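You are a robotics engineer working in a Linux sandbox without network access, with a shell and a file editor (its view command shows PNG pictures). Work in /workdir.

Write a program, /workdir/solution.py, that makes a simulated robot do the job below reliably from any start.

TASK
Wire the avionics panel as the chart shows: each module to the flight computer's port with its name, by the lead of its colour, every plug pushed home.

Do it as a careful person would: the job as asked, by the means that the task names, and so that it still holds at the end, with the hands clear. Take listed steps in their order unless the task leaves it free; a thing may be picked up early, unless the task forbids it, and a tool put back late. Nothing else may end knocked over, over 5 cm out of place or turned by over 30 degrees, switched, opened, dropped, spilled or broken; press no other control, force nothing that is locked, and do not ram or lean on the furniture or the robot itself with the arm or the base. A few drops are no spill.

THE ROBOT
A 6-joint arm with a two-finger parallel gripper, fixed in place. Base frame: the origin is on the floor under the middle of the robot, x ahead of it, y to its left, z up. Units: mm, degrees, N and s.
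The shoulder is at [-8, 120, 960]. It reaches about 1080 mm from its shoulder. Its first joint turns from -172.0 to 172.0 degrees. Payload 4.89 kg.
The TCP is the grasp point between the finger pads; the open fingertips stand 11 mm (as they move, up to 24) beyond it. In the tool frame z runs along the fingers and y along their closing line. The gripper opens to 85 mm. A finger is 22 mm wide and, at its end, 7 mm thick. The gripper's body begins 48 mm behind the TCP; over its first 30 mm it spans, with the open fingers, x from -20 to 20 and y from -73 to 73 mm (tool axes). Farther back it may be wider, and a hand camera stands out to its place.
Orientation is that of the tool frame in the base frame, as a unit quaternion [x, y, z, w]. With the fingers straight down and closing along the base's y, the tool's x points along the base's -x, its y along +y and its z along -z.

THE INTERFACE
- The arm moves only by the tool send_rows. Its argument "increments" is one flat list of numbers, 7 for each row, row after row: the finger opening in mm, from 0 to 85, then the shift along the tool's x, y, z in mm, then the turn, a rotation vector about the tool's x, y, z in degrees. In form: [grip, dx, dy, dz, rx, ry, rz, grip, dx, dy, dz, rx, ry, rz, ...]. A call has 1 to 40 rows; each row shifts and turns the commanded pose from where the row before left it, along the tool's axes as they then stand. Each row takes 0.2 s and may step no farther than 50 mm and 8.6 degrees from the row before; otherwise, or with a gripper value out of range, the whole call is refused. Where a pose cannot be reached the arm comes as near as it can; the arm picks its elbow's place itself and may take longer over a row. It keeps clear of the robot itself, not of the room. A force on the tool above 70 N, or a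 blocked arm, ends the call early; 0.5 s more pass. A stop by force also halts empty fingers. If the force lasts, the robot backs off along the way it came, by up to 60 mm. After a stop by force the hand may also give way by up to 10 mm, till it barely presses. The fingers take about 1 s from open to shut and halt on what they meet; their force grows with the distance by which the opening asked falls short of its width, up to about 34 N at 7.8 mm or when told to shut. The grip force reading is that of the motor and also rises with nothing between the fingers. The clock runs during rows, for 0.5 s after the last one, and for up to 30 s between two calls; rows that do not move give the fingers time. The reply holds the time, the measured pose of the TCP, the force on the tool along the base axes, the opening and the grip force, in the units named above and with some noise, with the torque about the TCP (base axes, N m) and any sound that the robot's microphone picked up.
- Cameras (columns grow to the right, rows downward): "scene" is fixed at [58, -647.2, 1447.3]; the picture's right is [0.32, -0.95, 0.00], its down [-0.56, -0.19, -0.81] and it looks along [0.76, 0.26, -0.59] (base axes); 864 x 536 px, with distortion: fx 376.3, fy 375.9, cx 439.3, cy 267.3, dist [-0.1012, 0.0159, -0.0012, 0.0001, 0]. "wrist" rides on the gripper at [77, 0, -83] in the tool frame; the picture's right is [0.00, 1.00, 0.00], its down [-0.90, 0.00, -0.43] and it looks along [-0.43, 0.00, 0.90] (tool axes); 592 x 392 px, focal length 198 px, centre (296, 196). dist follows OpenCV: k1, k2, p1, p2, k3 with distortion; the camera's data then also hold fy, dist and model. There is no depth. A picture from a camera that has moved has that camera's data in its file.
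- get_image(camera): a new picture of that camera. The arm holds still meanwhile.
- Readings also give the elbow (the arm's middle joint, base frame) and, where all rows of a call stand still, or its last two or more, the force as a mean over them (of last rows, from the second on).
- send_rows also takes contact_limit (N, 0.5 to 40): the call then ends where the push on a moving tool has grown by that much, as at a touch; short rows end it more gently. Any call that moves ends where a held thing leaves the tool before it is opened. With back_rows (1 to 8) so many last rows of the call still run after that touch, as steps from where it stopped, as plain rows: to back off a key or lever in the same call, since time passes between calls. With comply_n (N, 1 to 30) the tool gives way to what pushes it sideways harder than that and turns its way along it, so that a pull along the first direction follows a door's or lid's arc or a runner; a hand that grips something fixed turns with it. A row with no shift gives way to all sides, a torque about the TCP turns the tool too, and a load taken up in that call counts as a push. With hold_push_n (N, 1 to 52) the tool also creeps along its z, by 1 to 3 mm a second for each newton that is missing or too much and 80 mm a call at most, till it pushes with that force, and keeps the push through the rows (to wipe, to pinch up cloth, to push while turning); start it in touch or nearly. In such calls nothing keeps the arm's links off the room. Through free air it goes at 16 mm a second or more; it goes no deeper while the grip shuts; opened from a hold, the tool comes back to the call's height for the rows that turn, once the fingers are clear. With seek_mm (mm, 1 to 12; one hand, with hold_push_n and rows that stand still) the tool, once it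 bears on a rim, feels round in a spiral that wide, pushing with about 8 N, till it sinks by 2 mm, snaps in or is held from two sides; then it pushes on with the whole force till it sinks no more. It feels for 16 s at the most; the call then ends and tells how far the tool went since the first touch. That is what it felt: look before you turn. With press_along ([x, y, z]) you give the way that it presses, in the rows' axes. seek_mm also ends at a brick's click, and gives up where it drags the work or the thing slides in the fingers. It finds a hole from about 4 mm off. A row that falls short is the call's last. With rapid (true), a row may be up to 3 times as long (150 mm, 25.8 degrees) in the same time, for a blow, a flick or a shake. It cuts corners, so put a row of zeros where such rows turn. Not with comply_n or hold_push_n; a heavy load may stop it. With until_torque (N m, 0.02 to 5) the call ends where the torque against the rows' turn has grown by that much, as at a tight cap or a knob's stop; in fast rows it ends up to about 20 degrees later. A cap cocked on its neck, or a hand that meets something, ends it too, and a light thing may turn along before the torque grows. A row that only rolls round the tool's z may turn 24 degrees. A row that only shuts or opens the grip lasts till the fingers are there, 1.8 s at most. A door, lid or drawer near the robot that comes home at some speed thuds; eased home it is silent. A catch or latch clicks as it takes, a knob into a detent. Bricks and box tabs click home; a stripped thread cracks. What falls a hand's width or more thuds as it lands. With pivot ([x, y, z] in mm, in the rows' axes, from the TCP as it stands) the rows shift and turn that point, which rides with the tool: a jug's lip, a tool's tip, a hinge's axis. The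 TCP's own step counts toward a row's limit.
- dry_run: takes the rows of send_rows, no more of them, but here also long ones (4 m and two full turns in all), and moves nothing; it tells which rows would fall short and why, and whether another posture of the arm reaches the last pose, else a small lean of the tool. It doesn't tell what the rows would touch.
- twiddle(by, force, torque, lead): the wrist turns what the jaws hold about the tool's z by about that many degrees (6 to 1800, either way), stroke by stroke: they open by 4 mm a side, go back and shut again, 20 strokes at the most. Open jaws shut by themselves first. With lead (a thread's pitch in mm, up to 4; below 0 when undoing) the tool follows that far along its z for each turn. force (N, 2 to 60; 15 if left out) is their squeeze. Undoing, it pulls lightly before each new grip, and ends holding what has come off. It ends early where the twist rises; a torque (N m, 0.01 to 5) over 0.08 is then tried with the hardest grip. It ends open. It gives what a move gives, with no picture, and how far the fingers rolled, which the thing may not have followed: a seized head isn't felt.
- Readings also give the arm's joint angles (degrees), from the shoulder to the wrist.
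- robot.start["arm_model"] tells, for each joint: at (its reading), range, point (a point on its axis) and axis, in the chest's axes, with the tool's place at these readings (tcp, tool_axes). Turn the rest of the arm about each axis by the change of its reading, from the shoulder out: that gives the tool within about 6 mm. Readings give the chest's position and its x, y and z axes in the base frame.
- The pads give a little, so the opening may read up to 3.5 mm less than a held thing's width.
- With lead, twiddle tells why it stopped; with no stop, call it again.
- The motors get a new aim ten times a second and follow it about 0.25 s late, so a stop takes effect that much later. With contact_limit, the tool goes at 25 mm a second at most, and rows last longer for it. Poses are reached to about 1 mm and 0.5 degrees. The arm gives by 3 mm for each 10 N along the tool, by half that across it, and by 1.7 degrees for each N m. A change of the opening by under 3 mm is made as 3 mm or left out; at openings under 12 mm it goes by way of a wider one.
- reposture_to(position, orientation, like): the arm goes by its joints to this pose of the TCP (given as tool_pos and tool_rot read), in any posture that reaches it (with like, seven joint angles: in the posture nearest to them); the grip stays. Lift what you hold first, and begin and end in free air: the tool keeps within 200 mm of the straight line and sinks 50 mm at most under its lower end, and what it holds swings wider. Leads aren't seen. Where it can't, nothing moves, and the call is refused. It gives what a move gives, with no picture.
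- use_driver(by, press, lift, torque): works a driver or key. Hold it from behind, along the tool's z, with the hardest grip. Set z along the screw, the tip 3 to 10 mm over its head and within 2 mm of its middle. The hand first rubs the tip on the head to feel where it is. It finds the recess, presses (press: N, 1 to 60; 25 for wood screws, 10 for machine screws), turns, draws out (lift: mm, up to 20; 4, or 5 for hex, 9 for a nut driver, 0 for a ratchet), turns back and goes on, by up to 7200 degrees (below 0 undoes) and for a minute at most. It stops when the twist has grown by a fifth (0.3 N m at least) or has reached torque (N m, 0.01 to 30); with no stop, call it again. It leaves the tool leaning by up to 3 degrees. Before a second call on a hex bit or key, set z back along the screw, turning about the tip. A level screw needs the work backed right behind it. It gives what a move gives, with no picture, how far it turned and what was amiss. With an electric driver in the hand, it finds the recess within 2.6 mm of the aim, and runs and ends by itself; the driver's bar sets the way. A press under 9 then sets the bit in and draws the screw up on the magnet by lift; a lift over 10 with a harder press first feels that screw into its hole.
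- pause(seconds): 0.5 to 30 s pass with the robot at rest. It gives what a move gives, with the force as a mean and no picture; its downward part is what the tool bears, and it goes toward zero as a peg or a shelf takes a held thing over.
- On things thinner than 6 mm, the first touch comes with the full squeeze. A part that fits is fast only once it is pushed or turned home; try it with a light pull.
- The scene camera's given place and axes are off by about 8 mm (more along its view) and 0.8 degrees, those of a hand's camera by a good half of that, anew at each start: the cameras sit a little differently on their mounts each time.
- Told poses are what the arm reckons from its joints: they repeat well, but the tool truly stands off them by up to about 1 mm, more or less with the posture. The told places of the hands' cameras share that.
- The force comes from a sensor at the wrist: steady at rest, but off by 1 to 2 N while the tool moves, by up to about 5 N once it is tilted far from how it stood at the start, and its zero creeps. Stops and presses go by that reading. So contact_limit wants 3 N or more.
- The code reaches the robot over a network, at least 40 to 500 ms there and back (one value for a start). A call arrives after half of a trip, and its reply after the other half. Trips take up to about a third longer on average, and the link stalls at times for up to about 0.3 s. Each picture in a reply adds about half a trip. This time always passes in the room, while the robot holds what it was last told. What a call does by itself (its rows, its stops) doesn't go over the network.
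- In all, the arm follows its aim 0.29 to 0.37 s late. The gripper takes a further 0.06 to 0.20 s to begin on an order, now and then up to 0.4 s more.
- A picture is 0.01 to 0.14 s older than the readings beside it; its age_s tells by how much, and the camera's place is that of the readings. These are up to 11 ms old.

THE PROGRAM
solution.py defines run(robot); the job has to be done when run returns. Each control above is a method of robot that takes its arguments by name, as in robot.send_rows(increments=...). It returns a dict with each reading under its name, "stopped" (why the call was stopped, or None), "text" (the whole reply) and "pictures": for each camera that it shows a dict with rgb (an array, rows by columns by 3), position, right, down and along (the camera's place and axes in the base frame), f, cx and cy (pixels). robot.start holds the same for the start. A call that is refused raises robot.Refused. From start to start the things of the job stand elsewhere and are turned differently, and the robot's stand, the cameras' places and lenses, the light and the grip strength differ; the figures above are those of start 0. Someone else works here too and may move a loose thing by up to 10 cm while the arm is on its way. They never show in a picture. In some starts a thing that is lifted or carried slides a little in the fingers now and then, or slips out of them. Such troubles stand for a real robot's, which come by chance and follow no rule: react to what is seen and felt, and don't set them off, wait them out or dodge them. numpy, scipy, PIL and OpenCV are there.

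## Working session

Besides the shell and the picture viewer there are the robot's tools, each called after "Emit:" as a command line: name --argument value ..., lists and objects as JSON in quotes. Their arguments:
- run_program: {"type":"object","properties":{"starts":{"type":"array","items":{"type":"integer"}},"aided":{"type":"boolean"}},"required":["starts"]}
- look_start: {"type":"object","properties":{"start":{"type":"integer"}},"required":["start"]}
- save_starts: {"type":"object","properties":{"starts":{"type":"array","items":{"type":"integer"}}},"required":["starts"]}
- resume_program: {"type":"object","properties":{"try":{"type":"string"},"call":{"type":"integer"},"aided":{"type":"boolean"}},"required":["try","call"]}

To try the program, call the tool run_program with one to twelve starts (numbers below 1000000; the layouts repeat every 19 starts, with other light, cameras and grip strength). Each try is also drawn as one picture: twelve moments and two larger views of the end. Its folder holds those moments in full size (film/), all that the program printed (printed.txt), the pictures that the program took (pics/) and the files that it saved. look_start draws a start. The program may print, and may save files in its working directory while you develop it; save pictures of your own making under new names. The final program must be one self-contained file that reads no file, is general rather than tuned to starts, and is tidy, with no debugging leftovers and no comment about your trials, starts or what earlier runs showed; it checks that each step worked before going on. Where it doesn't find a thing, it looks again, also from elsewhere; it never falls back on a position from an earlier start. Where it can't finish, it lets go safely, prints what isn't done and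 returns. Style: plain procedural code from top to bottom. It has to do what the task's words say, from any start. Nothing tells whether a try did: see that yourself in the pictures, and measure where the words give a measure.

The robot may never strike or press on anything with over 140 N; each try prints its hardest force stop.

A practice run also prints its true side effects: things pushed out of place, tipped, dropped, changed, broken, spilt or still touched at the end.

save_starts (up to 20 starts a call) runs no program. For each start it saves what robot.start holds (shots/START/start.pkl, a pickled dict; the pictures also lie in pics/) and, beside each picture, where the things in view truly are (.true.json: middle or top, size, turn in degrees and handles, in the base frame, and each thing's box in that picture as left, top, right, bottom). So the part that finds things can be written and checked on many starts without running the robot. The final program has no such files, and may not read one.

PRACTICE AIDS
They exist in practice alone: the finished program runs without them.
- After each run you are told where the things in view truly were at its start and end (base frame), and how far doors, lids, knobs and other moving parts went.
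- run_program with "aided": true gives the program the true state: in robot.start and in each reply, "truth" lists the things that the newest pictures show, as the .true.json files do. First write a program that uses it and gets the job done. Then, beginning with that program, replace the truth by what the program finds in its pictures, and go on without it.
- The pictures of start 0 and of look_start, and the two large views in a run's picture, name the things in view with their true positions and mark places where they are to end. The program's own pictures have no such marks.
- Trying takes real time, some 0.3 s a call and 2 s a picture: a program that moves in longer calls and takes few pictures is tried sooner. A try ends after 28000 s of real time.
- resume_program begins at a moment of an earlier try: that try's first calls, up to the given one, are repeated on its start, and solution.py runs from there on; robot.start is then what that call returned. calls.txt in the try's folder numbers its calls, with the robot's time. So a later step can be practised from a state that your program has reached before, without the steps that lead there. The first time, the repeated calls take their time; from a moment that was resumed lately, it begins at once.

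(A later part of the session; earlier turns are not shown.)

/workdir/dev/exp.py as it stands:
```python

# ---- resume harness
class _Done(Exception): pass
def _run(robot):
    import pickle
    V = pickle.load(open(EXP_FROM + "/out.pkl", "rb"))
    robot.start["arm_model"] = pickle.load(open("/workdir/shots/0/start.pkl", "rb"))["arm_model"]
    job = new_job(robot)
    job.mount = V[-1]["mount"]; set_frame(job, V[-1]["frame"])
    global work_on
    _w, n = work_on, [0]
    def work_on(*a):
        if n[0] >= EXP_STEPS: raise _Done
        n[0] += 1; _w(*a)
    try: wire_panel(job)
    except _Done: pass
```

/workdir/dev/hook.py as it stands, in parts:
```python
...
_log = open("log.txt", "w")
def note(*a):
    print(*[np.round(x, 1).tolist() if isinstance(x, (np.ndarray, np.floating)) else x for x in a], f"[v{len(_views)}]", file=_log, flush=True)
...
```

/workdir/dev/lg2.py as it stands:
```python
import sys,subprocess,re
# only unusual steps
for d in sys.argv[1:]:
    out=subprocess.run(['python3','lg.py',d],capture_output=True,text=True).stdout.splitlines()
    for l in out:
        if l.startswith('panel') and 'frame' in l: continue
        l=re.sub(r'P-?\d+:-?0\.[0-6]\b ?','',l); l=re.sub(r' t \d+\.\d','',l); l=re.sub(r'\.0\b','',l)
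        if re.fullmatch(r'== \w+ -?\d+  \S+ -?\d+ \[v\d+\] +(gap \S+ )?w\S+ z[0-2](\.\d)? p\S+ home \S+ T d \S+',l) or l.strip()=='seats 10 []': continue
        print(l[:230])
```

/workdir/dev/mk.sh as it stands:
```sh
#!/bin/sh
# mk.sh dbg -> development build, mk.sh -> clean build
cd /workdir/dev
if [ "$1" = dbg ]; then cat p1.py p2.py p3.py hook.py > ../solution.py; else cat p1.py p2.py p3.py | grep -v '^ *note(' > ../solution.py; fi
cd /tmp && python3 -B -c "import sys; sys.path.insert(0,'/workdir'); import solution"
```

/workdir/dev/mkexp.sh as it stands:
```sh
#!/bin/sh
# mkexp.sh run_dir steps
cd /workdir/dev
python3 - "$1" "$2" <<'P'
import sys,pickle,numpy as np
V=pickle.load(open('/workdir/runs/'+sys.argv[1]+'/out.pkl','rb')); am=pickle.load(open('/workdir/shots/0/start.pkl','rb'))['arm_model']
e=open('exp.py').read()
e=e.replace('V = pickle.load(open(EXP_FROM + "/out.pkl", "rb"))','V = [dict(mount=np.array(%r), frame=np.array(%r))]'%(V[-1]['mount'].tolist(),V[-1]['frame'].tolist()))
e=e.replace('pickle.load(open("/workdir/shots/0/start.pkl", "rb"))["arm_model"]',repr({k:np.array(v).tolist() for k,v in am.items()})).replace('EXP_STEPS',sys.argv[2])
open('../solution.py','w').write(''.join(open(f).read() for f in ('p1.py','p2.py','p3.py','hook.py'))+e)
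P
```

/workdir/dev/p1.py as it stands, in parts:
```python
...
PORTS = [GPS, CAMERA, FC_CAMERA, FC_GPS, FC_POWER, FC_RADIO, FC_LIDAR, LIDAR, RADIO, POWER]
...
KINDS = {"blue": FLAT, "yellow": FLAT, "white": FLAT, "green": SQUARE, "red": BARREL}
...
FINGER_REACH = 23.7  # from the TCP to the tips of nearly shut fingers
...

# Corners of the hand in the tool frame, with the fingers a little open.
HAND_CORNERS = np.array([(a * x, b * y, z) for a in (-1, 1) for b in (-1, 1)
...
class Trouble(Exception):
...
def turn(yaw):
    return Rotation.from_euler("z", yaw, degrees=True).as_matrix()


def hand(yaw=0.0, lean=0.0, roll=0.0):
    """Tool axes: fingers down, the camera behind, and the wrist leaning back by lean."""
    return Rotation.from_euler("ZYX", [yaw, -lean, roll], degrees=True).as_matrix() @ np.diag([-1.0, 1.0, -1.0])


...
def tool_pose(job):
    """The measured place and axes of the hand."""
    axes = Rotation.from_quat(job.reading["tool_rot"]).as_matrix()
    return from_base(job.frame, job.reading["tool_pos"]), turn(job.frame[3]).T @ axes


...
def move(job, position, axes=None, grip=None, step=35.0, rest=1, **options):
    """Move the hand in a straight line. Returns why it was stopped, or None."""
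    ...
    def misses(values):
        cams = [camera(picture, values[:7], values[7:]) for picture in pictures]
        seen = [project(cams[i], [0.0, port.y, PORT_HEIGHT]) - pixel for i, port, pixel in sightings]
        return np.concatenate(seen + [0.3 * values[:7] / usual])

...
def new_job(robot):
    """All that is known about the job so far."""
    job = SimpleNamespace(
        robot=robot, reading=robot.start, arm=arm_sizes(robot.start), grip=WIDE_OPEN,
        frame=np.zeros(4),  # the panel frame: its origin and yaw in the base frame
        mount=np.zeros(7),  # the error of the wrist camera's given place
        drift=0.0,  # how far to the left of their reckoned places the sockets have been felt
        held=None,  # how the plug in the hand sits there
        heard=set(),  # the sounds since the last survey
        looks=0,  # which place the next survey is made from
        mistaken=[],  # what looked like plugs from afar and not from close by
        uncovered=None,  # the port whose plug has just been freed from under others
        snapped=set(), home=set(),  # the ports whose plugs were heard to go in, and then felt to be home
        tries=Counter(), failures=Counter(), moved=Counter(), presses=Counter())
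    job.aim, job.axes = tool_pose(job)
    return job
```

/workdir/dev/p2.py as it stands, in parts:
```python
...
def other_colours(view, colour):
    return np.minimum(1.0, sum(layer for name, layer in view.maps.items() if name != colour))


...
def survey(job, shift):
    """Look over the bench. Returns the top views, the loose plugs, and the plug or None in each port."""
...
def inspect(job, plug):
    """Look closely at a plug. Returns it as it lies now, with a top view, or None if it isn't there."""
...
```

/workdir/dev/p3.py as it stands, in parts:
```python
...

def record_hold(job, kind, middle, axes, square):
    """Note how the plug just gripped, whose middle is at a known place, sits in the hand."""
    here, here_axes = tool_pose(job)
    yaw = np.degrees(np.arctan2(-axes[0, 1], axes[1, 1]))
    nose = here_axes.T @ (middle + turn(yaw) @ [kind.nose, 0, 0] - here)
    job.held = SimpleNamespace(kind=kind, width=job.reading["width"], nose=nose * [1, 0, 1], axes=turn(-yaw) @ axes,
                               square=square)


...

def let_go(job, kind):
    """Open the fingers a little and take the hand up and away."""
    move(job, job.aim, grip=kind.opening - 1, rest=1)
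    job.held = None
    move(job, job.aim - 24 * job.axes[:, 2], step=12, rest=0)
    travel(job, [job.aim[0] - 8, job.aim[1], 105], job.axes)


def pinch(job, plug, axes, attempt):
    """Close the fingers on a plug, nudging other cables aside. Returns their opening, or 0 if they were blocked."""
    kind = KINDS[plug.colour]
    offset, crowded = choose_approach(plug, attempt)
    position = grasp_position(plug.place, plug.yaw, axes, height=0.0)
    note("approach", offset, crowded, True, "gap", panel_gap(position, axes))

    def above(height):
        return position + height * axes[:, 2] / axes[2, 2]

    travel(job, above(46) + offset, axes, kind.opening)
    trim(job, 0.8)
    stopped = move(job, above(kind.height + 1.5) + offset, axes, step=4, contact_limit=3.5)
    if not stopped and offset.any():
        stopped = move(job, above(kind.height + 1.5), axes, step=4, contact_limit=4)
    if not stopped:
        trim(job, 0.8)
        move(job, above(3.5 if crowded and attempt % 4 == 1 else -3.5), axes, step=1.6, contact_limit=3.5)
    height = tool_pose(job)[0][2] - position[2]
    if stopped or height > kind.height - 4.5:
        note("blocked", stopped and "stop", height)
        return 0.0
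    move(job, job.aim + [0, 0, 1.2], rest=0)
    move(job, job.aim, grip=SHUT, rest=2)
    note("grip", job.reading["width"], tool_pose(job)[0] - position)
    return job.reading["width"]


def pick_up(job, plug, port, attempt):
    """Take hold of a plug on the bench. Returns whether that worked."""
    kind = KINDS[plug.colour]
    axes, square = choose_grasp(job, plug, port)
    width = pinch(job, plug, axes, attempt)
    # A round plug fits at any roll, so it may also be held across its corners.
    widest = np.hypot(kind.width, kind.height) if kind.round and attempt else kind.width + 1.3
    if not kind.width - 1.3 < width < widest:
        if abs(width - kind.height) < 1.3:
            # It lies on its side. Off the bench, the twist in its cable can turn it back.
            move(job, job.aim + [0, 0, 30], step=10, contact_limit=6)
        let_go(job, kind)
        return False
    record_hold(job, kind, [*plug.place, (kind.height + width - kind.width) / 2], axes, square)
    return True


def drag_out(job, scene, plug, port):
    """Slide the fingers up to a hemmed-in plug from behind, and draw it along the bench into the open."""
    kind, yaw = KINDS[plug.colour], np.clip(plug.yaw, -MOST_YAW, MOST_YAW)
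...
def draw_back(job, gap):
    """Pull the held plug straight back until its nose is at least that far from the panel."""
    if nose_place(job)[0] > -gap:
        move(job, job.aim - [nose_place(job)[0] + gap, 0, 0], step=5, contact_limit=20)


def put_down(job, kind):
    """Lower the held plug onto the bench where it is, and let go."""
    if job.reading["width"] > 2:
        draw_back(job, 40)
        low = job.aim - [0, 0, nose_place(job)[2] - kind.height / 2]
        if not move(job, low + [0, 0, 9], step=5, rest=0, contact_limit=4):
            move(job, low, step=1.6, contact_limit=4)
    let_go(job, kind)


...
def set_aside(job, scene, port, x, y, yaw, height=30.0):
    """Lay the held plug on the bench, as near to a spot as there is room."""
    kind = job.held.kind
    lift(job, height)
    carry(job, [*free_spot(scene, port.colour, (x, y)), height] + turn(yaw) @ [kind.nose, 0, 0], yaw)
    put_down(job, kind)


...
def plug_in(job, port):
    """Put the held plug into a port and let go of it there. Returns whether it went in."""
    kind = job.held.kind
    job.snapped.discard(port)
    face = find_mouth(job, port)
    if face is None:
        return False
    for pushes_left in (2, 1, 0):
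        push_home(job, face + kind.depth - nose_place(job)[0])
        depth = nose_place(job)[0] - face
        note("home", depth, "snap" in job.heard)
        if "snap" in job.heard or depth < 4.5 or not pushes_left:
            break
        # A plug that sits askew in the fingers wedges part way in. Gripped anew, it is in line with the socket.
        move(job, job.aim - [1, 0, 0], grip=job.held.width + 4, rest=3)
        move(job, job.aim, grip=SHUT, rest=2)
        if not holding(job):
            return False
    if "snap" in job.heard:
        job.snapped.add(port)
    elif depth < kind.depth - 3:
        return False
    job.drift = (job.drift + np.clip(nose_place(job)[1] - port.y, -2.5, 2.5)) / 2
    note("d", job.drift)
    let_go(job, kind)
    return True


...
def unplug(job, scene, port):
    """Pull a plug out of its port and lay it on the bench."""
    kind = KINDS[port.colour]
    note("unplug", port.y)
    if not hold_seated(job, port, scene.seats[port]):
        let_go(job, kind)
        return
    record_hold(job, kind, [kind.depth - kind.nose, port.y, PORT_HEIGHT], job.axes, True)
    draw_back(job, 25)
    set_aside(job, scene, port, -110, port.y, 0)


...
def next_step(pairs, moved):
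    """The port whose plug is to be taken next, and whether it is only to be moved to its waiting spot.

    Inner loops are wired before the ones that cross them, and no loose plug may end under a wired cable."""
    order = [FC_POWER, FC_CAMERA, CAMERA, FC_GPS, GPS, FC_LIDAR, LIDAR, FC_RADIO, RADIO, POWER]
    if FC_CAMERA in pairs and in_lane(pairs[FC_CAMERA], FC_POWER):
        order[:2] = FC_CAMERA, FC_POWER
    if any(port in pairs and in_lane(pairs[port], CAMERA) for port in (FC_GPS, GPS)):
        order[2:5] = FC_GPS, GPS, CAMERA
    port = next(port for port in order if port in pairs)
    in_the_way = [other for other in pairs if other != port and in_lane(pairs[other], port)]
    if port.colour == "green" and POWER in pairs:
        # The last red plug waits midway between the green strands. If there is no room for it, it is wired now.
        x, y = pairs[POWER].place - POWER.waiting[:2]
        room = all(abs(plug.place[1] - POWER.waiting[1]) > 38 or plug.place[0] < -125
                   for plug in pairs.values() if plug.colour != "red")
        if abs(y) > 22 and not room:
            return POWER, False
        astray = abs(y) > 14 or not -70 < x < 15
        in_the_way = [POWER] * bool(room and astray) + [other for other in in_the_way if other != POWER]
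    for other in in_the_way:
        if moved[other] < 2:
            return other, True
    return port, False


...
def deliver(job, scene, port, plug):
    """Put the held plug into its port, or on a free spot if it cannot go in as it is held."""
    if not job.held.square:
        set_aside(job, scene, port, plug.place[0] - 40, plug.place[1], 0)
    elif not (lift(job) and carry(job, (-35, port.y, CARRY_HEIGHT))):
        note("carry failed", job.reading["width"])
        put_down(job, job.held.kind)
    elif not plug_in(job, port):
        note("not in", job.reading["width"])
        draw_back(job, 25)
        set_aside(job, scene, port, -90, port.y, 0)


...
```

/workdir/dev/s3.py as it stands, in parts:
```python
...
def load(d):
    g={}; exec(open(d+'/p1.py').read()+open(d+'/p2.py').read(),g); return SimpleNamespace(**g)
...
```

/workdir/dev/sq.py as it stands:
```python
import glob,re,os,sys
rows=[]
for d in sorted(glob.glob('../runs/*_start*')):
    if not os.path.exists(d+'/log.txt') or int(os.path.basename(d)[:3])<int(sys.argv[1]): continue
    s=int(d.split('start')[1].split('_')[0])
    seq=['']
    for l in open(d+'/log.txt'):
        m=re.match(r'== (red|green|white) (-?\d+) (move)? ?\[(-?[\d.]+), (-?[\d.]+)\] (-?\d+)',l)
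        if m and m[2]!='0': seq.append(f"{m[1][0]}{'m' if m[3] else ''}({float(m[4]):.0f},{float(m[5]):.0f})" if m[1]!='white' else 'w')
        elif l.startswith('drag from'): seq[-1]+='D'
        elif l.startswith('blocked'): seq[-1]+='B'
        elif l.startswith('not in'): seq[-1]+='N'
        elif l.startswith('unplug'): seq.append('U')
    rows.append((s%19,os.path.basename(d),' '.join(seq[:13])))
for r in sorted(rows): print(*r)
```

```bash
cd /workdir/dev; mkdir -p bak6; cp p1.py p2.py p3.py bak6/; python3 - <<'E'
s=open('p3.py').read()
s=s.replace('''def pinch(job, plug, axes, attempt):
    """Close the fingers on a plug, nudging other cables aside. Returns their opening, or 0 if they were blocked."""''','''def pinch(job, plug, axes, attempt, by_its_top):
    """Close the fingers on a plug, nudging other cables aside. Returns their opening, or 0 if they were blocked."""''')
s=s.replace('''        move(job, above(3.5 if crowded and attempt % 4 == 1 else -3.5), axes, step=1.6, contact_limit=3.5)
''','''        low = kind.height - 5.5 if by_its_top else 3.5 if crowded and attempt % 4 == 1 else -3.5
        move(job, above(low), axes, step=1.6, contact_limit=3.5)
''')
s=s.replace('''    width = pinch(job, plug, axes, attempt)
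''','''    width = pinch(job, plug, axes, attempt, port in job.tilted)
''')
s=s.replace('''        return False
    record_hold(job, kind, [*plug.place, (kind.height + width - kind.width) / 2], axes, square)
''','''        return False
    if port in job.tilted:
        # A bent cable may prop up one end of the plug. Pressed on the bench, it turns level in the fingers.
        move(job, job.aim - [0, 0, kind.height + 8], step=1.0, contact_limit=22)
        note("flat", tool_pose(job)[0] + FINGER_REACH * axes[:, 2], job.reading["width"])
    record_hold(job, kind, [*plug.place, (kind.height + width - kind.width) / 2], axes, square)
''')
s=s.replace('''        note("not in", job.reading["width"])
''','''        note("not in", job.reading["width"])
        job.tilted ^= {port}
''')
s=s.replace('''    draw_back(job, 25)
    set_aside(job, scene, port, -110, port.y, 0)''','''    job.tilted.add(port)
    draw_back(job, 25)
    set_aside(job, scene, port, -110, port.y, 0)''')
open('p3.py','w').write(s)
s=open('p1.py').read()
s=s.replace('''        snapped=set(), home=set(),''','''        tilted=set(),  # the ports whose plugs may not lie level on the bench
        snapped=set(), home=set(),''')
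open('p1.py','w').write(s)
E
sh mkexp.sh 031_start1008 3; sed -n 338,342p ../runs/031_start1008/calls.txt | cut -c1-100
```

```text
338 683.5 s send_rows
339 684.6 s send_rows
340 686.5 s send_rows
341 686.6 s get_image
342 690.6 s send_rows
```

Emit:
resume_program --try "031_start1008" --call 341

```text
start 1008: the program ran to its end; ended at 957 s after 163 calls; force stops 0; side effects: none; picture: runs/032_start1008/film.png
truly, at the start (base frame, mm): blue lead middle [576.0, 302.0, 743.0]; blue plug middle [701.0, 277.0, 745.0], turned -114.0 degrees; blue plug middle [678.0, 226.0, 745.0], turned -114.0 degrees; yellow lead middle [622.0, 168.0, 742.0]; yellow plug middle [743.0, 220.0, 745.0], turned -91.0 degrees; yellow plug middle [742.0, 164.0, 745.0], turned -91.0 degrees; green lead middle [546.0, -34.0, 743.0]; green plug middle [676.0, -28.0, 746.0], turned -100.0 degrees; green plug middle [666.0, -83.0, 746.0], turned -100.0 degrees; white lead middle [587.0, -254.0, 743.0]; white plug middle [713.0, -230.0, 745.0], turned -92.0 degrees; white plug middle [711.0, -286.0, 745.0], turned -92.0 degrees; red lead middle [628.0, -37.0, 747.0]; red plug middle [753.0, 11.0, 746.0], turned -89.0 degrees; red plug middle [754.0, -75.0, 746.0], turned -89.0 degrees
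truly, at the end (base frame, mm): blue lead middle [652.0, 163.0, 758.0]; blue plug middle [769.0, 255.0, 774.0], turned -90.0 degrees; blue plug middle [769.0, 74.0, 774.0], turned -90.0 degrees; yellow lead middle [651.0, 118.0, 757.0]; yellow plug middle [769.0, 179.0, 774.0], turned -90.0 degrees; yellow plug middle [769.0, 111.0, 774.0], turned -90.0 degrees; green lead middle [623.0, -37.0, 751.0]; green plug middle [771.0, -34.0, 774.0], turned -90.0 degrees; green plug middle [692.0, -104.0, 751.0], turned -90.0 degrees; white lead middle [652.0, -87.0, 757.0]; white plug middle [769.0, 2.0, 774.0], turned -90.0 degrees; white plug middle [769.0, -178.0, 774.0], turned -90.0 degrees; red lead middle [665.0, -107.0, 761.0]; red plug middle [770.0, 38.0, 774.0], turned -89.0 degrees; red plug middle [770.0, -254.0, 774.0], turned -91.0 degrees; wiring chart middle [994.0, -67.0, 873.0], turned -97.0 degrees
real 451 cpu 21
```

```bash
cd /workdir/dev; cat ../runs/032_start1008/log.txt | cut -c1-200
```

```text
== green -140  [-107.0, -143.0] -20 t 692.0 filled 9 [v2]
approach [0.0, 0.0, 0.0] False True gap 81.3 [v3]
grip 15.9 [0.4, 0.4, 1.9] [v3]
probe 5.0 (0, 0) err [-0.6, -0.2] got [1.9, -0.7, 0.3] False [v3]
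probe 5.0 (0, -1.8) err [-0.1, -0.1] got [0.5, -0.4, 0.4] False [v3]
probe 5.0 (-1.8, 0) err [-0.0, 0.7] got [3.3, 0.7, 2.5] False [v3]
home 3.4 False [v3]
not in 15.9 [v3]
== green -140  [-89.0, -139.0] -10 t 764.1 filled 9 [v5]
approach [0.0, 0.0, 0.0] False True gap 71.6 [v6]
grip 15.9 [-0.0, -0.3, 9.4] [v6]
flat [-92.2, -142.8, 8.9] 15.9 [v6]
probe 4.3 (0, 0) err [0.2, -0.5] got [1.4, -0.5, 0.2] False [v6]
probe 4.3 (0, -1.8) err [-0.2, -0.1] got [0.8, 0.0, 0.3] False [v6]
probe 4.3 (-1.8, 0) err [0.1, -0.4] got [1.0, 0.2, -0.4] False [v6]
probe 4.3 (1.8, 0) err [-0.7, 0.1] got [0.1, -0.6, 0.2] False [v6]
probe 4.3 (0, 1.8) err [0.0, -0.3] got [3.5, -0.8, 0.8] False [v6]
home 3.6 False [v6]
not in 15.9 [v6]
== green -140  [-89.0, -139.0] -10 t 851.1 filled 9 [v8]
approach [0.0, 0.0, 0.0] False True gap 70.5 [v9]
grip 15.9 [-0.1, -0.0, 1.7] [v9]
probe 5.9 (0, 0) err [0.6, 0.3] got [1.3, -0.4, 0.2] False [v9]
probe 5.9 (0, -1.8) err [0.2, 0.8] got [0.9, -0.3, 0.7] False [v9]
probe 5.9 (-1.8, 0) err [0.3, 0.0] got [1.6, 0.7, 0.1] False [v9]
probe 5.9 (1.8, 0) err [-0.6, 0.1] got [0.1, -0.4, 0.1] False [v9]
probe 5.9 (0, 1.8) err [0.0, 0.7] got [2.0, -0.5, 1.4] False [v9]
probe 5.9 (-1.8, -1.8) err [-0.4, -0.5] got [0.4, 0.2, -0.0] False [v9]
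probe 5.9 (1.8, -1.8) err [-0.8, -0.3] got [0.1, -0.3, -0.1] False [v9]
probe 5.9 (-1.8, 1.8) err [-0.6, -0.0] got [3.3, 0.7, 0.6] False [v9]
home 3.2 False [v9]
not in 15.9 [v9]
```

```bash
cd /workdir/dev; cp bak6/p1.py bak6/p3.py .; python3 - <<'E'
s=open('p3.py').read()
s=s.replace('''def record_hold(job, kind, middle, axes, square):
    """Note how the plug just gripped, whose middle is at a known place, sits in the hand."""
    here, here_axes = tool_pose(job)
    yaw = np.degrees(np.arctan2(-axes[0, 1], axes[1, 1]))
    nose = here_axes.T @ (middle + turn(yaw) @ [kind.nose, 0, 0] - here)
    job.held = SimpleNamespace(kind=kind, width=job.reading["width"], nose=nose * [1, 0, 1], axes=turn(-yaw) @ axes,
                               square=square)
''','''def record_hold(job, kind, middle, axes, square, dip=0.0):
    """Note how the plug just gripped, whose middle is at a known place, sits in the hand."""
    here, here_axes = tool_pose(job)
    yaw = np.degrees(np.arctan2(-axes[0, 1], axes[1, 1]))
    plug_axes = Rotation.from_euler("ZY", [yaw, dip], degrees=True).as_matrix()
    # A plug that dips its nose has its tail in the air, and from behind it seems to lie farther ahead than it does.
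    nose = middle + turn(yaw) @ [kind.nose - 0.2 * dip, 0, -2.0 * bool(dip)]
    job.held = SimpleNamespace(kind=kind, width=job.reading["width"], nose=here_axes.T @ (nose - here) * [1, 0, 1],
                               axes=plug_axes.T @ axes, square=square)
''').replace("plug_axes = Rot","lie = Rot").replace("axes=plug_axes.T","axes=lie.T")
s=s.replace('''    record_hold(job, kind, [*plug.place, (kind.height + width - kind.width) / 2], axes, square)
''','''    dip = DIPS[job.misses[port] % len(DIPS)]
    record_hold(job, kind, [*plug.place, (kind.height + width - kind.width) / 2], axes, square, dip)
''')
s=s.replace('''        note("not in", job.reading["width"])
''','''        note("not in", job.reading["width"])
        job.misses[port] += 1
''')
open('p3.py','w').write(s)
s=open('p1.py').read()
s=s.replace('''# Corners of the hand''','''# A bent cable can prop up a plug's tail. Each time a plug will not go in, the next of these dips is allowed for.
DIPS = (0, 16, 0, 28)

# Corners of the hand''')
s=s.replace("tries=Counter(), failures=Counter(), moved","tries=Counter(), failures=Counter(), misses=Counter(), moved")
open('p1.py','w').write(s)
E
sh mkexp.sh 031_start1008 3
```

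```text
(no output)
```

Emit:
resume_program --try "031_start1008" --call 341

```text
start 1008: the program ran to its end; ended at 1294 s after 342 calls; force stops 0; side effects: none; picture: runs/033_start1008/film.png
truly, at the start (base frame, mm): blue lead middle [576.0, 302.0, 743.0]; blue plug middle [701.0, 277.0, 745.0], turned -114.0 degrees; blue plug middle [678.0, 226.0, 745.0], turned -114.0 degrees; yellow lead middle [622.0, 168.0, 742.0]; yellow plug middle [743.0, 220.0, 745.0], turned -91.0 degrees; yellow plug middle [742.0, 164.0, 745.0], turned -91.0 degrees; green lead middle [546.0, -34.0, 743.0]; green plug middle [676.0, -28.0, 746.0], turned -100.0 degrees; green plug middle [666.0, -83.0, 746.0], turned -100.0 degrees; white lead middle [587.0, -254.0, 743.0]; white plug middle [713.0, -230.0, 745.0], turned -92.0 degrees; white plug middle [711.0, -286.0, 745.0], turned -92.0 degrees; red lead middle [628.0, -37.0, 747.0]; red plug middle [753.0, 11.0, 746.0], turned -89.0 degrees; red plug middle [754.0, -75.0, 746.0], turned -89.0 degrees
truly, at the end (base frame, mm): blue lead middle [569.0, 102.0, 744.0]; blue plug middle [656.0, 221.0, 745.0], turned -42.0 degrees; blue plug middle [703.0, 67.0, 745.0], turned -90.0 degrees; yellow lead middle [600.0, 80.0, 742.0]; yellow plug middle [682.0, 189.0, 745.0], turned -55.0 degrees; yellow plug middle [704.0, 128.0, 745.0], turned -64.0 degrees; green lead middle [637.0, -104.0, 746.0]; green plug middle [697.0, -20.0, 747.0], turned -75.0 degrees; green plug middle [772.0, -102.0, 774.0], turned -90.0 degrees; white lead middle [579.0, -103.0, 744.0]; white plug middle [698.0, 4.0, 745.0], turned -56.0 degrees; white plug middle [691.0, -175.0, 745.0], turned -90.0 degrees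; red lead middle [590.0, -134.0, 746.0]; red plug middle [700.0, 34.0, 746.0], turned -36.0 degrees; red plug middle [680.0, -259.0, 746.0], turned -105.0 degrees; wiring chart middle [994.0, -67.0, 873.0], turned -97.0 degrees
real 571 cpu 34
```

```bash
cd /workdir/dev; cat ../runs/033_start1008/log.txt | cut -c1-200
```

```text
== green -140  [-107.0, -143.0] -20 t 691.9 filled 9 [v2]
approach [0.0, 0.0, 0.0] False True gap 80.4 [v3]
grip 15.9 [0.8, 0.3, 1.9] [v3]
probe 6.1 (0, 0) err [-0.2, -0.5] got [1.5, -0.3, -0.8] False [v3]
probe 6.1 (0, -1.8) err [0.5, 0.3] got [5.8, -0.4, -0.6] False [v3]
home 6.8 False [v3]
home 13.0 True [v3]
d -0.3 [v3]
seats [(216, [-1.3, 0.0], np.float64(2.0)), (140, [-1.3, 0.0], np.float64(0.0)), (72, [-1.3, 0.8], np.float64(0.0)), (36, [-1.3, 1.5], np.float64(2.0)), (0, [-0.5, 1.5], np.float64(4.0)), (-36, [-1.3,
hold 216 16.8 [-0.0, -0.4, -0.0] [v5]
press 216 [0.2, 0.1, 0.2] False [v5]
hold 140 17.1 [0.3, -0.3, 0.7] [v5]
press 140 [0.2, 0.1, 0.2] False [v5]
hold 72 17.1 [0.2, -0.5, -0.7] [v5]
press 72 [0.2, 0.0, 0.2] False [v5]
hold 36 16.8 [0.3, -0.6, -0.4] [v5]
press 36 [0.4, -0.1, 0.3] False [v5]
hold 0 12.8 [0.2, -0.4, 0.2] [v5]
press 0 [0.3, 0.0, 0.2] False [v5]
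hold -36 17.1 [0.2, -0.5, -0.3] [v5]
press -36 [0.4, 0.0, 0.3] False [v5]
hold -72 15.9 [0.9, -0.7, 0.1] [v5]
press -72 [0.3, 0.0, 0.2] False [v5]
hold -140 15.9 [0.3, -0.4, -0.9] [v5]
press -140 [0.6, 0.0, 0.4] False [v5]
hold -216 16.8 [0.2, -0.4, -0.1] [v5]
press -216 [0.5, -0.1, 0.3] False [v5]
hold -292 13.3 [0.8, -0.4, -0.0] [v5]
press -292 [0.2, -0.1, 0.1] False [v5]
seats [(216, [-1.3, 0.0], np.float64(2.0)), (140, [-1.3, 0.0], np.float64(2.0)), (72, [-1.3, 0.8], np.float64(2.0)), (36, [-1.3, 1.5], np.float64(4.0)), (0, [-0.5, 1.5], np.float64(4.0)), (-36, [-1.3,
hold 216 17.1 [-0.0, -0.2, 0.5] [v7]
press 216 [0.3, 0.0, 0.3] False [v7]
hold 140 16.8 [-0.4, -0.0, -0.7] [v7]
press 140 [0.3, 0.0, 0.3] False [v7]
hold 72 16.8 [0.1, -0.1, -0.0] [v7]
press 72 [0.3, 0.0, 0.3] False [v7]
hold 36 16.8 [0.4, -0.5, -0.1] [v7]
press 36 [0.3, 0.0, 0.3] False [v7]
hold 0 13.3 [-0.5, -0.4, 0.2] [v7]
press 0 [0.2, 0.0, 0.1] False [v7]
hold -36 16.8 [-0.6, -0.4, 0.3] [v7]
press -36 [0.3, 0.0, 0.3] False [v7]
hold -72 15.9 [-0.4, -0.8, -1.4] [v7]
press -72 [0.3, -0.1, 0.3] False [v7]
hold -216 17.1 [-0.2, -0.7, 0.2] [v7]
press -216 [0.2, 0.0, 0.3] False [v7]
hold -292 13.3 [0.5, -0.6, 0.5] [v7]
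press -292 [0.2, -0.1, 0.2] False [v7]
seats [(216, [-1.3, -0.8], np.float64(0.0)), (140, [-1.3, 0.0], np.float64(2.0)), (72, [-1.3, 0.8], np.float64(2.0)), (36, [-1.3, 0.8], np.float64(2.0)), (0, [-0.5, 0.8], np.float64(4.0)), (-36, [-1.3
unplug 216 [v9]
hold 216 17.1 [0.5, -0.4, 0.3] [v9]
!heard: pop [v9]
unplug 140 [v9]
!heard: thud [v9]
hold 140 17.1 [-0.2, -0.1, 0.2] [v9]
!heard: pop [v9]
unplug 72 [v9]
hold 72 16.8 [-0.0, -0.3, -1.1] [v9]
!heard: pop [v9]
unplug 36 [v9]
hold 36 17.1 [0.4, -0.4, 0.7] [v9]
!heard: pop [v9]
unplug 0 [v9]
hold 0 13.3 [0.3, -0.3, -0.6] [v9]
!heard: pop [v9]
unplug -36 [v9]
hold -36 17.1 [0.3, -0.3, -0.3] [v9]
!heard: pop [v9]
unplug -72 [v9]
hold -72 15.9 [0.4, -0.6, 0.4] [v9]
!heard: pop [v9]
unplug -216 [v9]
hold -216 16.8 [-0.4, -0.4, -0.3] [v9]
!heard: pop [v9]
unplug -292 [v9]
hold -292 13.3 [0.8, -0.6, 0.2] [v9]
!heard: pop [v9]
== blue 36 move [-81.0, 27.0] 0 t 1249.3 filled 1 [v11]
approach [0.0, 0.0, 0.0] False True gap 64.5 [v12]
blocked None 6.7 [v12]
== blue 36 move [-81.0, 27.0] 0 t 1271.5 filled 1 [v14]
approach [0.0, 0.0, 0.0] False True gap 64.5 [v15]
blocked None 6.7 [v15]
```

```bash
cd /workdir/dev; python3 - <<'E'
s=open('exp.py').read()
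s=s.replace('''    global work_on
''','''    job.snapped = set(PORTS)
    EXP_INIT
    global work_on, press_all
    def press_all(*a): raise _Done
''')
open('exp.py','w').write(s)
s=open('mkexp.sh').read()
s=s.replace('"$1" "$2"','"$1" "$2" "${3:-pass}"').replace(".replace('EXP_STEPS',sys.argv[2])",".replace('EXP_STEPS',sys.argv[2]).replace('EXP_INIT',sys.argv[3])")
open('mkexp.sh','w').write(s)
E
sh mkexp.sh 031_start1008 2 "job.misses[LIDAR] = 1"; grep -n get_image ../runs/031_start1008/calls.txt | sed -n '58,66p'
```

```text
372:372 745.4 s get_image
374:374 749.3 s get_image
376:376 755.5 s get_image
423:423 831.3 s get_image
425:425 835.2 s get_image
427:427 841.2 s get_image
474:474 916.3 s get_image
476:476 920.4 s get_image
478:478 926.9 s get_image
```

Emit:
resume_program --try "031_start1008" --call 372

```text
start 1008: the program ran to its end; ended at 842 s after 55 calls; force stops 0; side effects: none; picture: runs/034_start1008/film.png
truly, at the start (base frame, mm): blue lead middle [576.0, 302.0, 743.0]; blue plug middle [701.0, 277.0, 745.0], turned -114.0 degrees; blue plug middle [678.0, 226.0, 745.0], turned -114.0 degrees; yellow lead middle [622.0, 168.0, 742.0]; yellow plug middle [743.0, 220.0, 745.0], turned -91.0 degrees; yellow plug middle [742.0, 164.0, 745.0], turned -91.0 degrees; green lead middle [546.0, -34.0, 743.0]; green plug middle [676.0, -28.0, 746.0], turned -100.0 degrees; green plug middle [666.0, -83.0, 746.0], turned -100.0 degrees; white lead middle [587.0, -254.0, 743.0]; white plug middle [713.0, -230.0, 745.0], turned -92.0 degrees; white plug middle [711.0, -286.0, 745.0], turned -92.0 degrees; red lead middle [628.0, -37.0, 747.0]; red plug middle [753.0, 11.0, 746.0], turned -89.0 degrees; red plug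 middle [754.0, -75.0, 746.0], turned -89.0 degrees
truly, at the end (base frame, mm): blue lead middle [652.0, 163.0, 758.0]; blue plug middle [769.0, 255.0, 774.0], turned -90.0 degrees; blue plug middle [769.0, 74.0, 774.0], turned -90.0 degrees; yellow lead middle [651.0, 118.0, 757.0]; yellow plug middle [769.0, 179.0, 774.0], turned -90.0 degrees; yellow plug middle [769.0, 111.0, 774.0], turned -90.0 degrees; green lead middle [658.0, -62.0, 752.0]; green plug middle [771.0, -34.0, 774.0], turned -90.0 degrees; green plug middle [771.0, -101.0, 774.0], turned -90.0 degrees; white lead middle [653.0, -88.0, 757.0]; white plug middle [769.0, 2.0, 774.0], turned -90.0 degrees; white plug middle [769.0, -178.0, 774.0], turned -90.0 degrees; red lead middle [666.0, -109.0, 760.0]; red plug middle [770.0, 38.0, 774.0], turned -89.0 degrees; red plug middle [770.0, -254.0, 774.0], turned -91.0 degrees; wiring chart middle [994.0, -67.0, 873.0], turned -97.0 degrees
real 111 cpu 10
```

```bash
cd /workdir/dev; cat ../runs/034_start1008/log.txt | cut -c1-200
```

```text
== green -140  [-89.0, -139.0] -10 t 750.7 filled 9 [v2]
approach [0.0, 0.0, 0.0] False True gap 70.5 [v3]
grip 15.9 [-0.1, 0.5, 1.6] [v3]
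probe 2.8 (0, 0) err [0.0, 0.4] got [2.3, -0.5, 2.7] False [v3]
probe 2.8 (0, -1.8) err [0.0, -0.1] got [0.4, 0.4, -0.4] False [v3]
probe 2.8 (-1.8, 0) err [0.5, -0.9] got [0.5, 0.4, -1.0] False [v3]
probe 2.8 (1.8, 0) err [-0.5, -0.2] got [0.3, -0.0, -0.3] False [v3]
probe 2.8 (0, 1.8) err [0.5, 0.1] got [6.4, -0.5, 0.5] False [v3]
home 6.4 False [v3]
home 8.3 False [v3]
home 13.0 True [v3]
d -0.3 [v3]
seats [(216, [-1.3, -0.8], np.float64(0.0)), (140, [-1.3, 0.0], np.float64(2.0)), (72, [-1.3, 0.8], np.float64(2.0)), (36, [-1.3, 1.5], np.float64(4.0)), (0, [-0.5, 0.8], np.float64(4.0)), (-36, [-1.3
```

```bash
cd /workdir/dev; python3 - <<'E'
s=open('p3.py').read()
s=s.replace("for pushes_left in (2, 1, 0):","for pushes_left in (3, 2, 1, 0):")
s=s.replace("-2.0 * bool(dip)","-3.0 * bool(dip)")
s=s.replace("if abs(y) > 22 and not room:","if not room and (abs(y) > 22 or x > 15):")
open('p3.py','w').write(s)
E
sh mk.sh dbg
```

```text
(no output)
```

Emit:
run_program --starts '[1008,39,58,153,2018,141]'

```text
start 1008: the program ran to its end; ended at 699 s after 358 calls; force stops 0; side effects: none; picture: runs/035_start1008/film.png
truly, at the start (base frame, mm): blue lead middle [576.0, 302.0, 743.0]; blue plug middle [701.0, 277.0, 745.0], turned -114.0 degrees; blue plug middle [678.0, 226.0, 745.0], turned -114.0 degrees; yellow lead middle [622.0, 168.0, 742.0]; yellow plug middle [743.0, 220.0, 745.0], turned -91.0 degrees; yellow plug middle [742.0, 164.0, 745.0], turned -91.0 degrees; green lead middle [546.0, -34.0, 743.0]; green plug middle [676.0, -28.0, 746.0], turned -100.0 degrees; green plug middle [666.0, -83.0, 746.0], turned -100.0 degrees; white lead middle [587.0, -254.0, 743.0]; white plug middle [713.0, -230.0, 745.0],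 turned -92.0 degrees; white plug middle [711.0, -286.0, 745.0], turned -92.0 degrees; red lead middle [628.0, -37.0, 747.0]; red plug middle [753.0, 11.0, 746.0], turned -89.0 degrees; red plug middle [754.0, -75.0, 746.0], turned -89.0 degrees
truly, at the end (base frame, mm): blue lead middle [652.0, 163.0, 759.0]; blue plug middle [769.0, 255.0, 774.0], turned -90.0 degrees; blue plug middle [769.0, 75.0, 774.0], turned -90.0 degrees; yellow lead middle [651.0, 118.0, 757.0]; yellow plug middle [769.0, 178.0, 774.0], turned -90.0 degrees; yellow plug middle [769.0, 110.0, 774.0], turned -90.0 degrees; green lead middle [647.0, -65.0, 755.0]; green plug middle [772.0, -34.0, 774.0], turned -90.0 degrees; green plug middle [772.0, -102.0, 774.0], turned -90.0 degrees; white lead middle [652.0, -86.0, 759.0]; white plug middle [770.0, 2.0, 774.0], turned -90.0 degrees; white plug middle [770.0, -178.0, 774.0], turned -90.0 degrees; red lead middle [666.0, -109.0, 763.0]; red plug middle [770.0, 38.0, 774.0], turned -90.0 degrees; red plug middle [770.0, -254.0, 774.0], turned -90.0 degrees; wiring chart middle [994.0, -67.0, 873.0], turned -97.0 degrees
All five leads are wired and all ten plugs are home.
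real 614 cpu 64

start 39: the program ran to its end; ended at 695 s after 358 calls; force stops 0; side effects: none; picture: runs/035_start39/film.png
truly, at the start (base frame, mm): blue lead middle [576.0, 302.0, 743.0]; blue plug middle [701.0, 277.0, 745.0], turned -114.0 degrees; blue plug middle [678.0, 226.0, 745.0], turned -114.0 degrees; yellow lead middle [622.0, 168.0, 742.0]; yellow plug middle [743.0, 220.0, 745.0], turned -91.0 degrees; yellow plug middle [742.0, 164.0, 745.0], turned -91.0 degrees; green lead middle [546.0, -34.0, 743.0]; green plug middle [676.0, -28.0, 746.0], turned -100.0 degrees; green plug middle [666.0, -83.0, 746.0], turned -100.0 degrees; white lead middle [587.0, -254.0, 743.0]; white plug middle [713.0, -230.0, 745.0], turned -92.0 degrees; white plug middle [711.0, -286.0, 745.0], turned -92.0 degrees; red lead middle [628.0, -37.0, 747.0]; red plug middle [753.0, 11.0, 746.0], turned -89.0 degrees; red plug middle [754.0, -75.0, 746.0], turned -89.0 degrees
truly, at the end (base frame, mm): blue lead middle [652.0, 163.0, 758.0]; blue plug middle [769.0, 254.0, 774.0], turned -90.0 degrees; blue plug middle [770.0, 74.0, 774.0], turned -90.0 degrees; yellow lead middle [651.0, 118.0, 757.0]; yellow plug middle [769.0, 178.0, 774.0], turned -90.0 degrees; yellow plug middle [769.0, 110.0, 774.0], turned -90.0 degrees; green lead middle [647.0, -65.0, 755.0]; green plug middle [772.0, -34.0, 774.0], turned -90.0 degrees; green plug middle [772.0, -102.0, 774.0], turned -90.0 degrees; white lead middle [652.0, -86.0, 759.0]; white plug middle [770.0, 2.0, 774.0], turned -90.0 degrees; white plug middle [770.0, -178.0, 774.0], turned -90.0 degrees; red lead middle [666.0, -109.0, 762.0]; red plug middle [770.0, 38.0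, 774.0], turned -90.0 degrees; red plug middle [770.0, -254.0, 774.0], turned -90.0 degrees; wiring chart middle [994.0, -67.0, 873.0], turned -97.0 degrees
All five leads are wired and all ten plugs are home.
real 631 cpu 66

start 58: the program ran to its end; ended at 704 s after 358 calls; force stops 0; side effects: none; picture: runs/035_start58/film.png
truly, at the start (base frame, mm): blue lead middle [576.0, 302.0, 743.0]; blue plug middle [701.0, 277.0, 745.0], turned -114.0 degrees; blue plug middle [678.0, 226.0, 745.0], turned -114.0 degrees; yellow lead middle [622.0, 168.0, 742.0]; yellow plug middle [743.0, 220.0, 745.0], turned -91.0 degrees; yellow plug middle [742.0, 164.0, 745.0], turned -91.0 degrees; green lead middle [546.0, -34.0, 743.0]; green plug middle [676.0, -28.0, 746.0], turned -100.0 degrees; green plug middle [666.0, -83.0, 746.0], turned -100.0 degrees; white lead middle [587.0, -254.0, 743.0]; white plug middle [713.0, -230.0, 745.0], turned -92.0 degrees; white plug middle [711.0, -286.0, 745.0], turned -92.0 degrees; red lead middle [628.0, -37.0, 747.0]; red plug middle [753.0, 11.0, 746.0], turned -89.0 degrees; red plug middle [754.0, -75.0, 746.0], turned -89.0 degrees
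truly, at the end (base frame, mm): blue lead middle [652.0, 163.0, 758.0]; blue plug middle [769.0, 255.0, 774.0], turned -90.0 degrees; blue plug middle [770.0, 74.0, 774.0], turned -90.0 degrees; yellow lead middle [651.0, 118.0, 757.0]; yellow plug middle [769.0, 178.0, 774.0], turned -90.0 degrees; yellow plug middle [769.0, 110.0, 774.0], turned -90.0 degrees; green lead middle [647.0, -65.0, 755.0]; green plug middle [772.0, -34.0, 774.0], turned -90.0 degrees; green plug middle [772.0, -102.0, 774.0], turned -90.0 degrees; white lead middle [652.0, -86.0, 759.0]; white plug middle [770.0, 2.0, 774.0], turned -90.0 degrees; white plug middle [770.0, -178.0, 774.0], turned -90.0 degrees; red lead middle [666.0, -109.0, 762.0]; red plug middle [770.0, 38.0, 774.0], turned -90.0 degrees; red plug middle [770.0, -254.0, 774.0], turned -90.0 degrees; wiring chart middle [994.0, -67.0, 873.0], turned -97.0 degrees
All five leads are wired and all ten plugs are home.
real 655 cpu 66

start 153: the program ran to its end; ended at 679 s after 358 calls; force stops 0; side effects: none; picture: runs/035_start153/film.png
truly, at the start (base frame, mm): blue lead middle [576.0, 302.0, 743.0]; blue plug middle [701.0, 277.0, 745.0], turned -114.0 degrees; blue plug middle [678.0, 226.0, 745.0], turned -114.0 degrees; yellow lead middle [622.0, 168.0, 742.0]; yellow plug middle [743.0, 220.0, 745.0], turned -91.0 degrees; yellow plug middle [742.0, 164.0, 745.0], turned -91.0 degrees; green lead middle [546.0, -34.0, 743.0]; green plug middle [676.0, -28.0, 746.0], turned -100.0 degrees; green plug middle [666.0, -83.0, 746.0], turned -100.0 degrees; white lead middle [587.0, -254.0, 743.0]; white plug middle [713.0, -230.0, 745.0], turned -92.0 degrees; white plug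 middle [711.0, -286.0, 745.0], turned -92.0 degrees; red lead middle [628.0, -37.0, 747.0]; red plug middle [753.0, 11.0, 746.0], turned -89.0 degrees; red plug middle [754.0, -75.0, 746.0], turned -89.0 degrees
truly, at the end (base frame, mm): blue lead middle [652.0, 163.0, 759.0]; blue plug middle [769.0, 255.0, 774.0], turned -90.0 degrees; blue plug middle [770.0, 74.0, 774.0], turned -90.0 degrees; yellow lead middle [651.0, 118.0, 757.0]; yellow plug middle [769.0, 178.0, 774.0], turned -90.0 degrees; yellow plug middle [769.0, 111.0, 774.0], turned -90.0 degrees; green lead middle [647.0, -65.0, 755.0]; green plug middle [772.0, -34.0, 774.0], turned -90.0 degrees; green plug middle [772.0, -102.0, 774.0], turned -90.0 degrees; white lead middle [652.0, -86.0, 759.0]; white plug middle [770.0, 2.0, 774.0], turned -90.0 degrees; white plug middle [770.0, -178.0, 774.0], turned -90.0 degrees; red lead middle [666.0, -109.0, 762.0]; red plug middle [770.0, 38.0, 774.0], turned -90.0 degrees; red plug middle [770.0, -254.0, 774.0], turned -90.0 degrees; wiring chart middle [994.0, -67.0, 873.0], turned -97.0 degrees
All five leads are wired and all ten plugs are home.
real 618 cpu 65

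start 2018: the program ran to its end; ended at 804 s after 376 calls; force stops 0; side effects: none; picture: runs/035_start2018/film.png
truly, at the start (base frame, mm): blue lead middle [447.0, 382.0, 742.0]; blue plug middle [571.0, 412.0, 745.0], turned -89.0 degrees; blue plug middle [572.0, 356.0, 745.0], turned -89.0 degrees; yellow lead middle [564.0, 227.0, 743.0]; yellow plug middle [669.0, 301.0, 745.0], turned -65.0 degrees; yellow plug middle [688.0, 252.0, 745.0], turned -67.0 degrees; green lead middle [546.0, -81.0, 743.0]; green plug middle [651.0, -3.0, 746.0], turned -67.0 degrees; green plug middle [671.0, -55.0, 746.0], turned -63.0 degrees; white lead middle [469.0, -181.0, 743.0]; white plug middle [536.0, -78.0, 745.0], turned -52.0 degrees; white plug middle [595.0, -126.0, 745.0], turned -55.0 degrees; red lead middle [550.0, 170.0, 744.0]; red plug middle [675.0, 197.0, 746.0], turned -95.0 degrees; red plug middle [682.0, 124.0, 746.0], turned -92.0 degrees
truly, at the end (base frame, mm): blue lead middle [603.0, 313.0, 757.0]; blue plug middle [720.0, 404.0, 774.0], turned -90.0 degrees; blue plug middle [720.0, 224.0, 774.0], turned -90.0 degrees; yellow lead middle [619.0, 241.0, 757.0]; yellow plug middle [719.0, 328.0, 774.0], turned -90.0 degrees; yellow plug middle [720.0, 260.0, 774.0], turned -90.0 degrees; green lead middle [597.0, 81.0, 755.0]; green plug middle [722.0, 116.0, 774.0], turned -90.0 degrees; green plug middle [722.0, 48.0, 774.0], turned -90.0 degrees; white lead middle [602.0, 61.0, 758.0]; white plug middle [720.0, 152.0, 774.0], turned -90.0 degrees; white plug middle [720.0, -28.0, 774.0], turned -90.0 degrees; red lead middle [623.0, 59.0, 758.0]; red plug middle [720.0, 188.0, 774.0], turned -90.0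 degrees; red plug middle [720.0, -104.0, 774.0], turned -90.0 degrees; wiring chart middle [959.0, 38.0, 873.0], turned -96.0 degrees
All five leads are wired and all ten plugs are home.
real 677 cpu 68

start 141: the program ran to its end; ended at 829 s after 377 calls; force stops 0; side effects: none; picture: runs/035_start141/film.png
truly, at the start (base frame, mm): blue lead middle [642.0, 407.0, 743.0]; blue plug middle [770.0, 424.0, 745.0], turned -94.0 degrees; blue plug middle [763.0, 379.0, 745.0], turned -91.0 degrees; yellow lead middle [641.0, 371.0, 744.0]; yellow plug middle [771.0, 319.0, 745.0], turned -117.0 degrees; yellow plug middle [714.0, 283.0, 745.0], turned -118.0 degrees; green lead middle [678.0, 29.0, 743.0]; green plug middle [808.0, 49.0, 746.0], turned -90.0 degrees; green plug middle [801.0, -5.0, 746.0], turned -93.0 degrees; white lead middle [659.0, -221.0, 743.0]; white plug middle [756.0, -137.0, 745.0], turned -62.0 degrees; white plug middle [782.0, -187.0, 745.0], turned -62.0 degrees; red lead middle [624.0, 85.0, 744.0]; red plug middle [725.0, 169.0, 746.0], turned -69.0 degrees; red plug middle [759.0, 100.0, 746.0], turned -69.0 degrees
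truly, at the end (base frame, mm): blue lead middle [703.0, 313.0, 758.0]; blue plug middle [819.0, 404.0, 774.0], turned -90.0 degrees; blue plug middle [820.0, 224.0, 774.0], turned -90.0 degrees; yellow lead middle [696.0, 294.0, 757.0]; yellow plug middle [820.0, 328.0, 774.0], turned -90.0 degrees; yellow plug middle [820.0, 260.0, 774.0], turned -90.0 degrees; green lead middle [697.0, 75.0, 756.0]; green plug middle [822.0, 116.0, 774.0], turned -90.0 degrees; green plug middle [822.0, 48.0, 774.0], turned -90.0 degrees; white lead middle [702.0, 61.0, 759.0]; white plug middle [820.0, 152.0, 774.0], turned -90.0 degrees; white plug middle [820.0, -28.0, 774.0], turned -90.0 degrees; red lead middle [715.0, 43.0, 760.0]; red plug middle [820.0, 188.0, 774.0], turned -90.0 degrees; red plug middle [820.0, -104.0, 774.0], turned -90.0 degrees; wiring chart middle [1050.0, 146.0, 873.0], turned -87.0 degrees
All five leads are wired and all ten plugs are home.
real 700 cpu 69
```

```bash
cd /workdir/dev; python3 sq.py 35; python3 lg2.py ../runs/035_*
```

```text
1 035_start1008  r(-29,-115) g(-111,-65) g(-117,-123) w w
1 035_start153  r(-29,-115) g(-109,-65) g(-117,-123) w w
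1 035_start39  r(-31,-115) g(-111,-65) g(-117,-123) w w
1 035_start58  r(-29,-115) g(-111,-65) g(-117,-123) w w
4 035_start2018  rm(-51,-65) g(-83,-193) g(-59,-247) w w r(-65,-105)
8 035_start141  g(-27,-139) rm(-69,-91) g(-33,-191) w w r(-63,-109)
# ../runs/035_start1008
== green -72  [-111,-65] -10 [v29] approach [-1.7,-9.8,0] T T w15.9 z1.9 p2.4>9 home 13.1 T d -1
== white -36  [-69,-269] 0 [v35] approach [14,10,0] T T w17.1 z2.2 p2.8>4.9 home 9.2 T d -1
seats 10 [(-72, [-2.8, -2.2], -4)] 
# ../runs/035_start141
== red -292 move [-69,-91] 10 [v29] approach [1,-9.9,0] T T w12.7 z2.1
seats 10 [(-72, [-2.8, -2.2], -4)] 
# ../runs/035_start153
== green -72  [-109,-65] -10 [v29] approach [13.8,-2.4,0] T T w15.9 z1.6 p2.3>9.1 home 13.1 T d -0.6
== white -36  [-67,-269] -10 [v35] approach [-0.3,10,0] T T w17.1 z1.7 p2.6>4.4 home 9 T d -0.6
seats 10 [(-72, [-2.8, -2.2], -4)] 
# ../runs/035_start2018
== red -292 move [-51,-65] 0 [v26]  w13.2 z2.3
seats 10 [(-72, [-2.8, -2.2], -4)] P216:1 P140:1.2 P0:0.7 P-72:0.7 P-140:0.7 P-292:0.7
seats 10 [(-72, [-2.8, -2.2], -4)]
# ../runs/035_start39
== green -72  [-111,-65] -10 [v29] approach [13.8,-2.4,0] T T w16 z2 p1.7>8.9 home 13.1 T d -0.6
== white -36  [-69,-269] 0 [v35] approach [14,10,0] T T w16.7 z2 p2.4>4.8 home 9 T d -0.7
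# ../runs/035_start58
== green -72  [-111,-65] -10 [v29] approach [13.8,-2.4,0] T T w16 z1.7 p3>8.9 home 13.2 T d 0.6
== white -36  [-69,-269] 0 [v35] approach [14,10,0] T T w17.3 z2.1 p1.9>4.9 home 9.1 T d 0.8
seats 10 [(0, [-0.5, 1.5], 6), (-72, [-2, -3], -6)] 
```

```bash
cd /workdir/dev; mkdir -p bak7; cp p1.py p2.py p3.py bak7/; python3 - <<'E'
s=open('p3.py').read()
s=s.replace('''def let_go(job, kind):
    """Open the fingers a little and take the hand up and away."""
    move(job, job.aim, grip=kind.opening - 1, rest=1)
''','''def let_go(job, kind, wider=0.0):
    """Open the fingers a little and take the hand up and away."""
    move(job, job.aim, grip=kind.opening - 1 + wider)
''')
s=s.replace('''            move(job, low, step=1.6, contact_limit=4)
    let_go(job, kind)
''','''            move(job, low, step=1.6, contact_limit=4)
    let_go(job, kind, wider=8)
''')
open('p3.py','w').write(s)
E
cat > scr.py <<'E'

# ---- practice harness: shuffle some leads with the robot, then wire
_wire = wire_panel
def wire_panel(job):
    global free_spot, draw_back
    rng = np.random.default_rng(int(job.robot.start["pictures"]["scene"]["rgb"].astype(np.int64).sum()))
    keep = free_spot, draw_back
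    def near_spot(scene, colour, wanted):
        view = min(scene.views[:2], key=lambda view: abs(view.points[0, :, 1].mean() - wanted[1]))
        clutter = cv2.blur(other_colours(view, colour), (int(24 / view.cell) | 1, int(50 / view.cell) | 1)[::1])
        cost = np.linalg.norm(view.points - wanted, axis=2) + 300 * clutter
        cost[(view.points[..., 0] > -36) | (view.points[..., 0] < -170)] = np.inf
        return view.points[np.unravel_index(cost.argmin(), cost.shape)]
    free_spot, draw_back = near_spot, lambda job, gap: None
    for colour in rng.choice(list(KINDS), 3, replace=False, p=[.15, .2, .15, .25, .25]):
        scene = survey(job, (0, 0, 0))
        dx, dy, dyaw = rng.uniform(-35, 35), rng.choice([-1, 1]) * rng.uniform(20, 70), rng.uniform(-25, 25)
        plugs = sorted((p for p in scene.plugs if p.colour == colour), key=lambda p: -p.place[1] * dy)
        port = next(p for p in PORTS if p.colour == colour)
        for plug in plugs:
            plug = inspect(job, plug)
            if plug and pick_up(job, plug, port, 0):
                set_aside(job, scene, port, plug.place[0] + dx, np.clip(plug.place[1] + dy, -380, 290), np.clip(plug.yaw + dyaw, -40, 40))
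    free_spot, draw_back = keep
    _log.seek(0); _log.truncate()
    _wire(job)
E
cat p1.py p2.py p3.py hook.py scr.py > ../solution.py; python3 -c "import ast;ast.parse(open('../solution.py').read())"; python3 -c "
import pickle;s=pickle.load(open('../shots/0/start.pkl','rb'));print(s['pictures'].keys())"
```

```text
dict_keys(['scene', 'wrist'])
```

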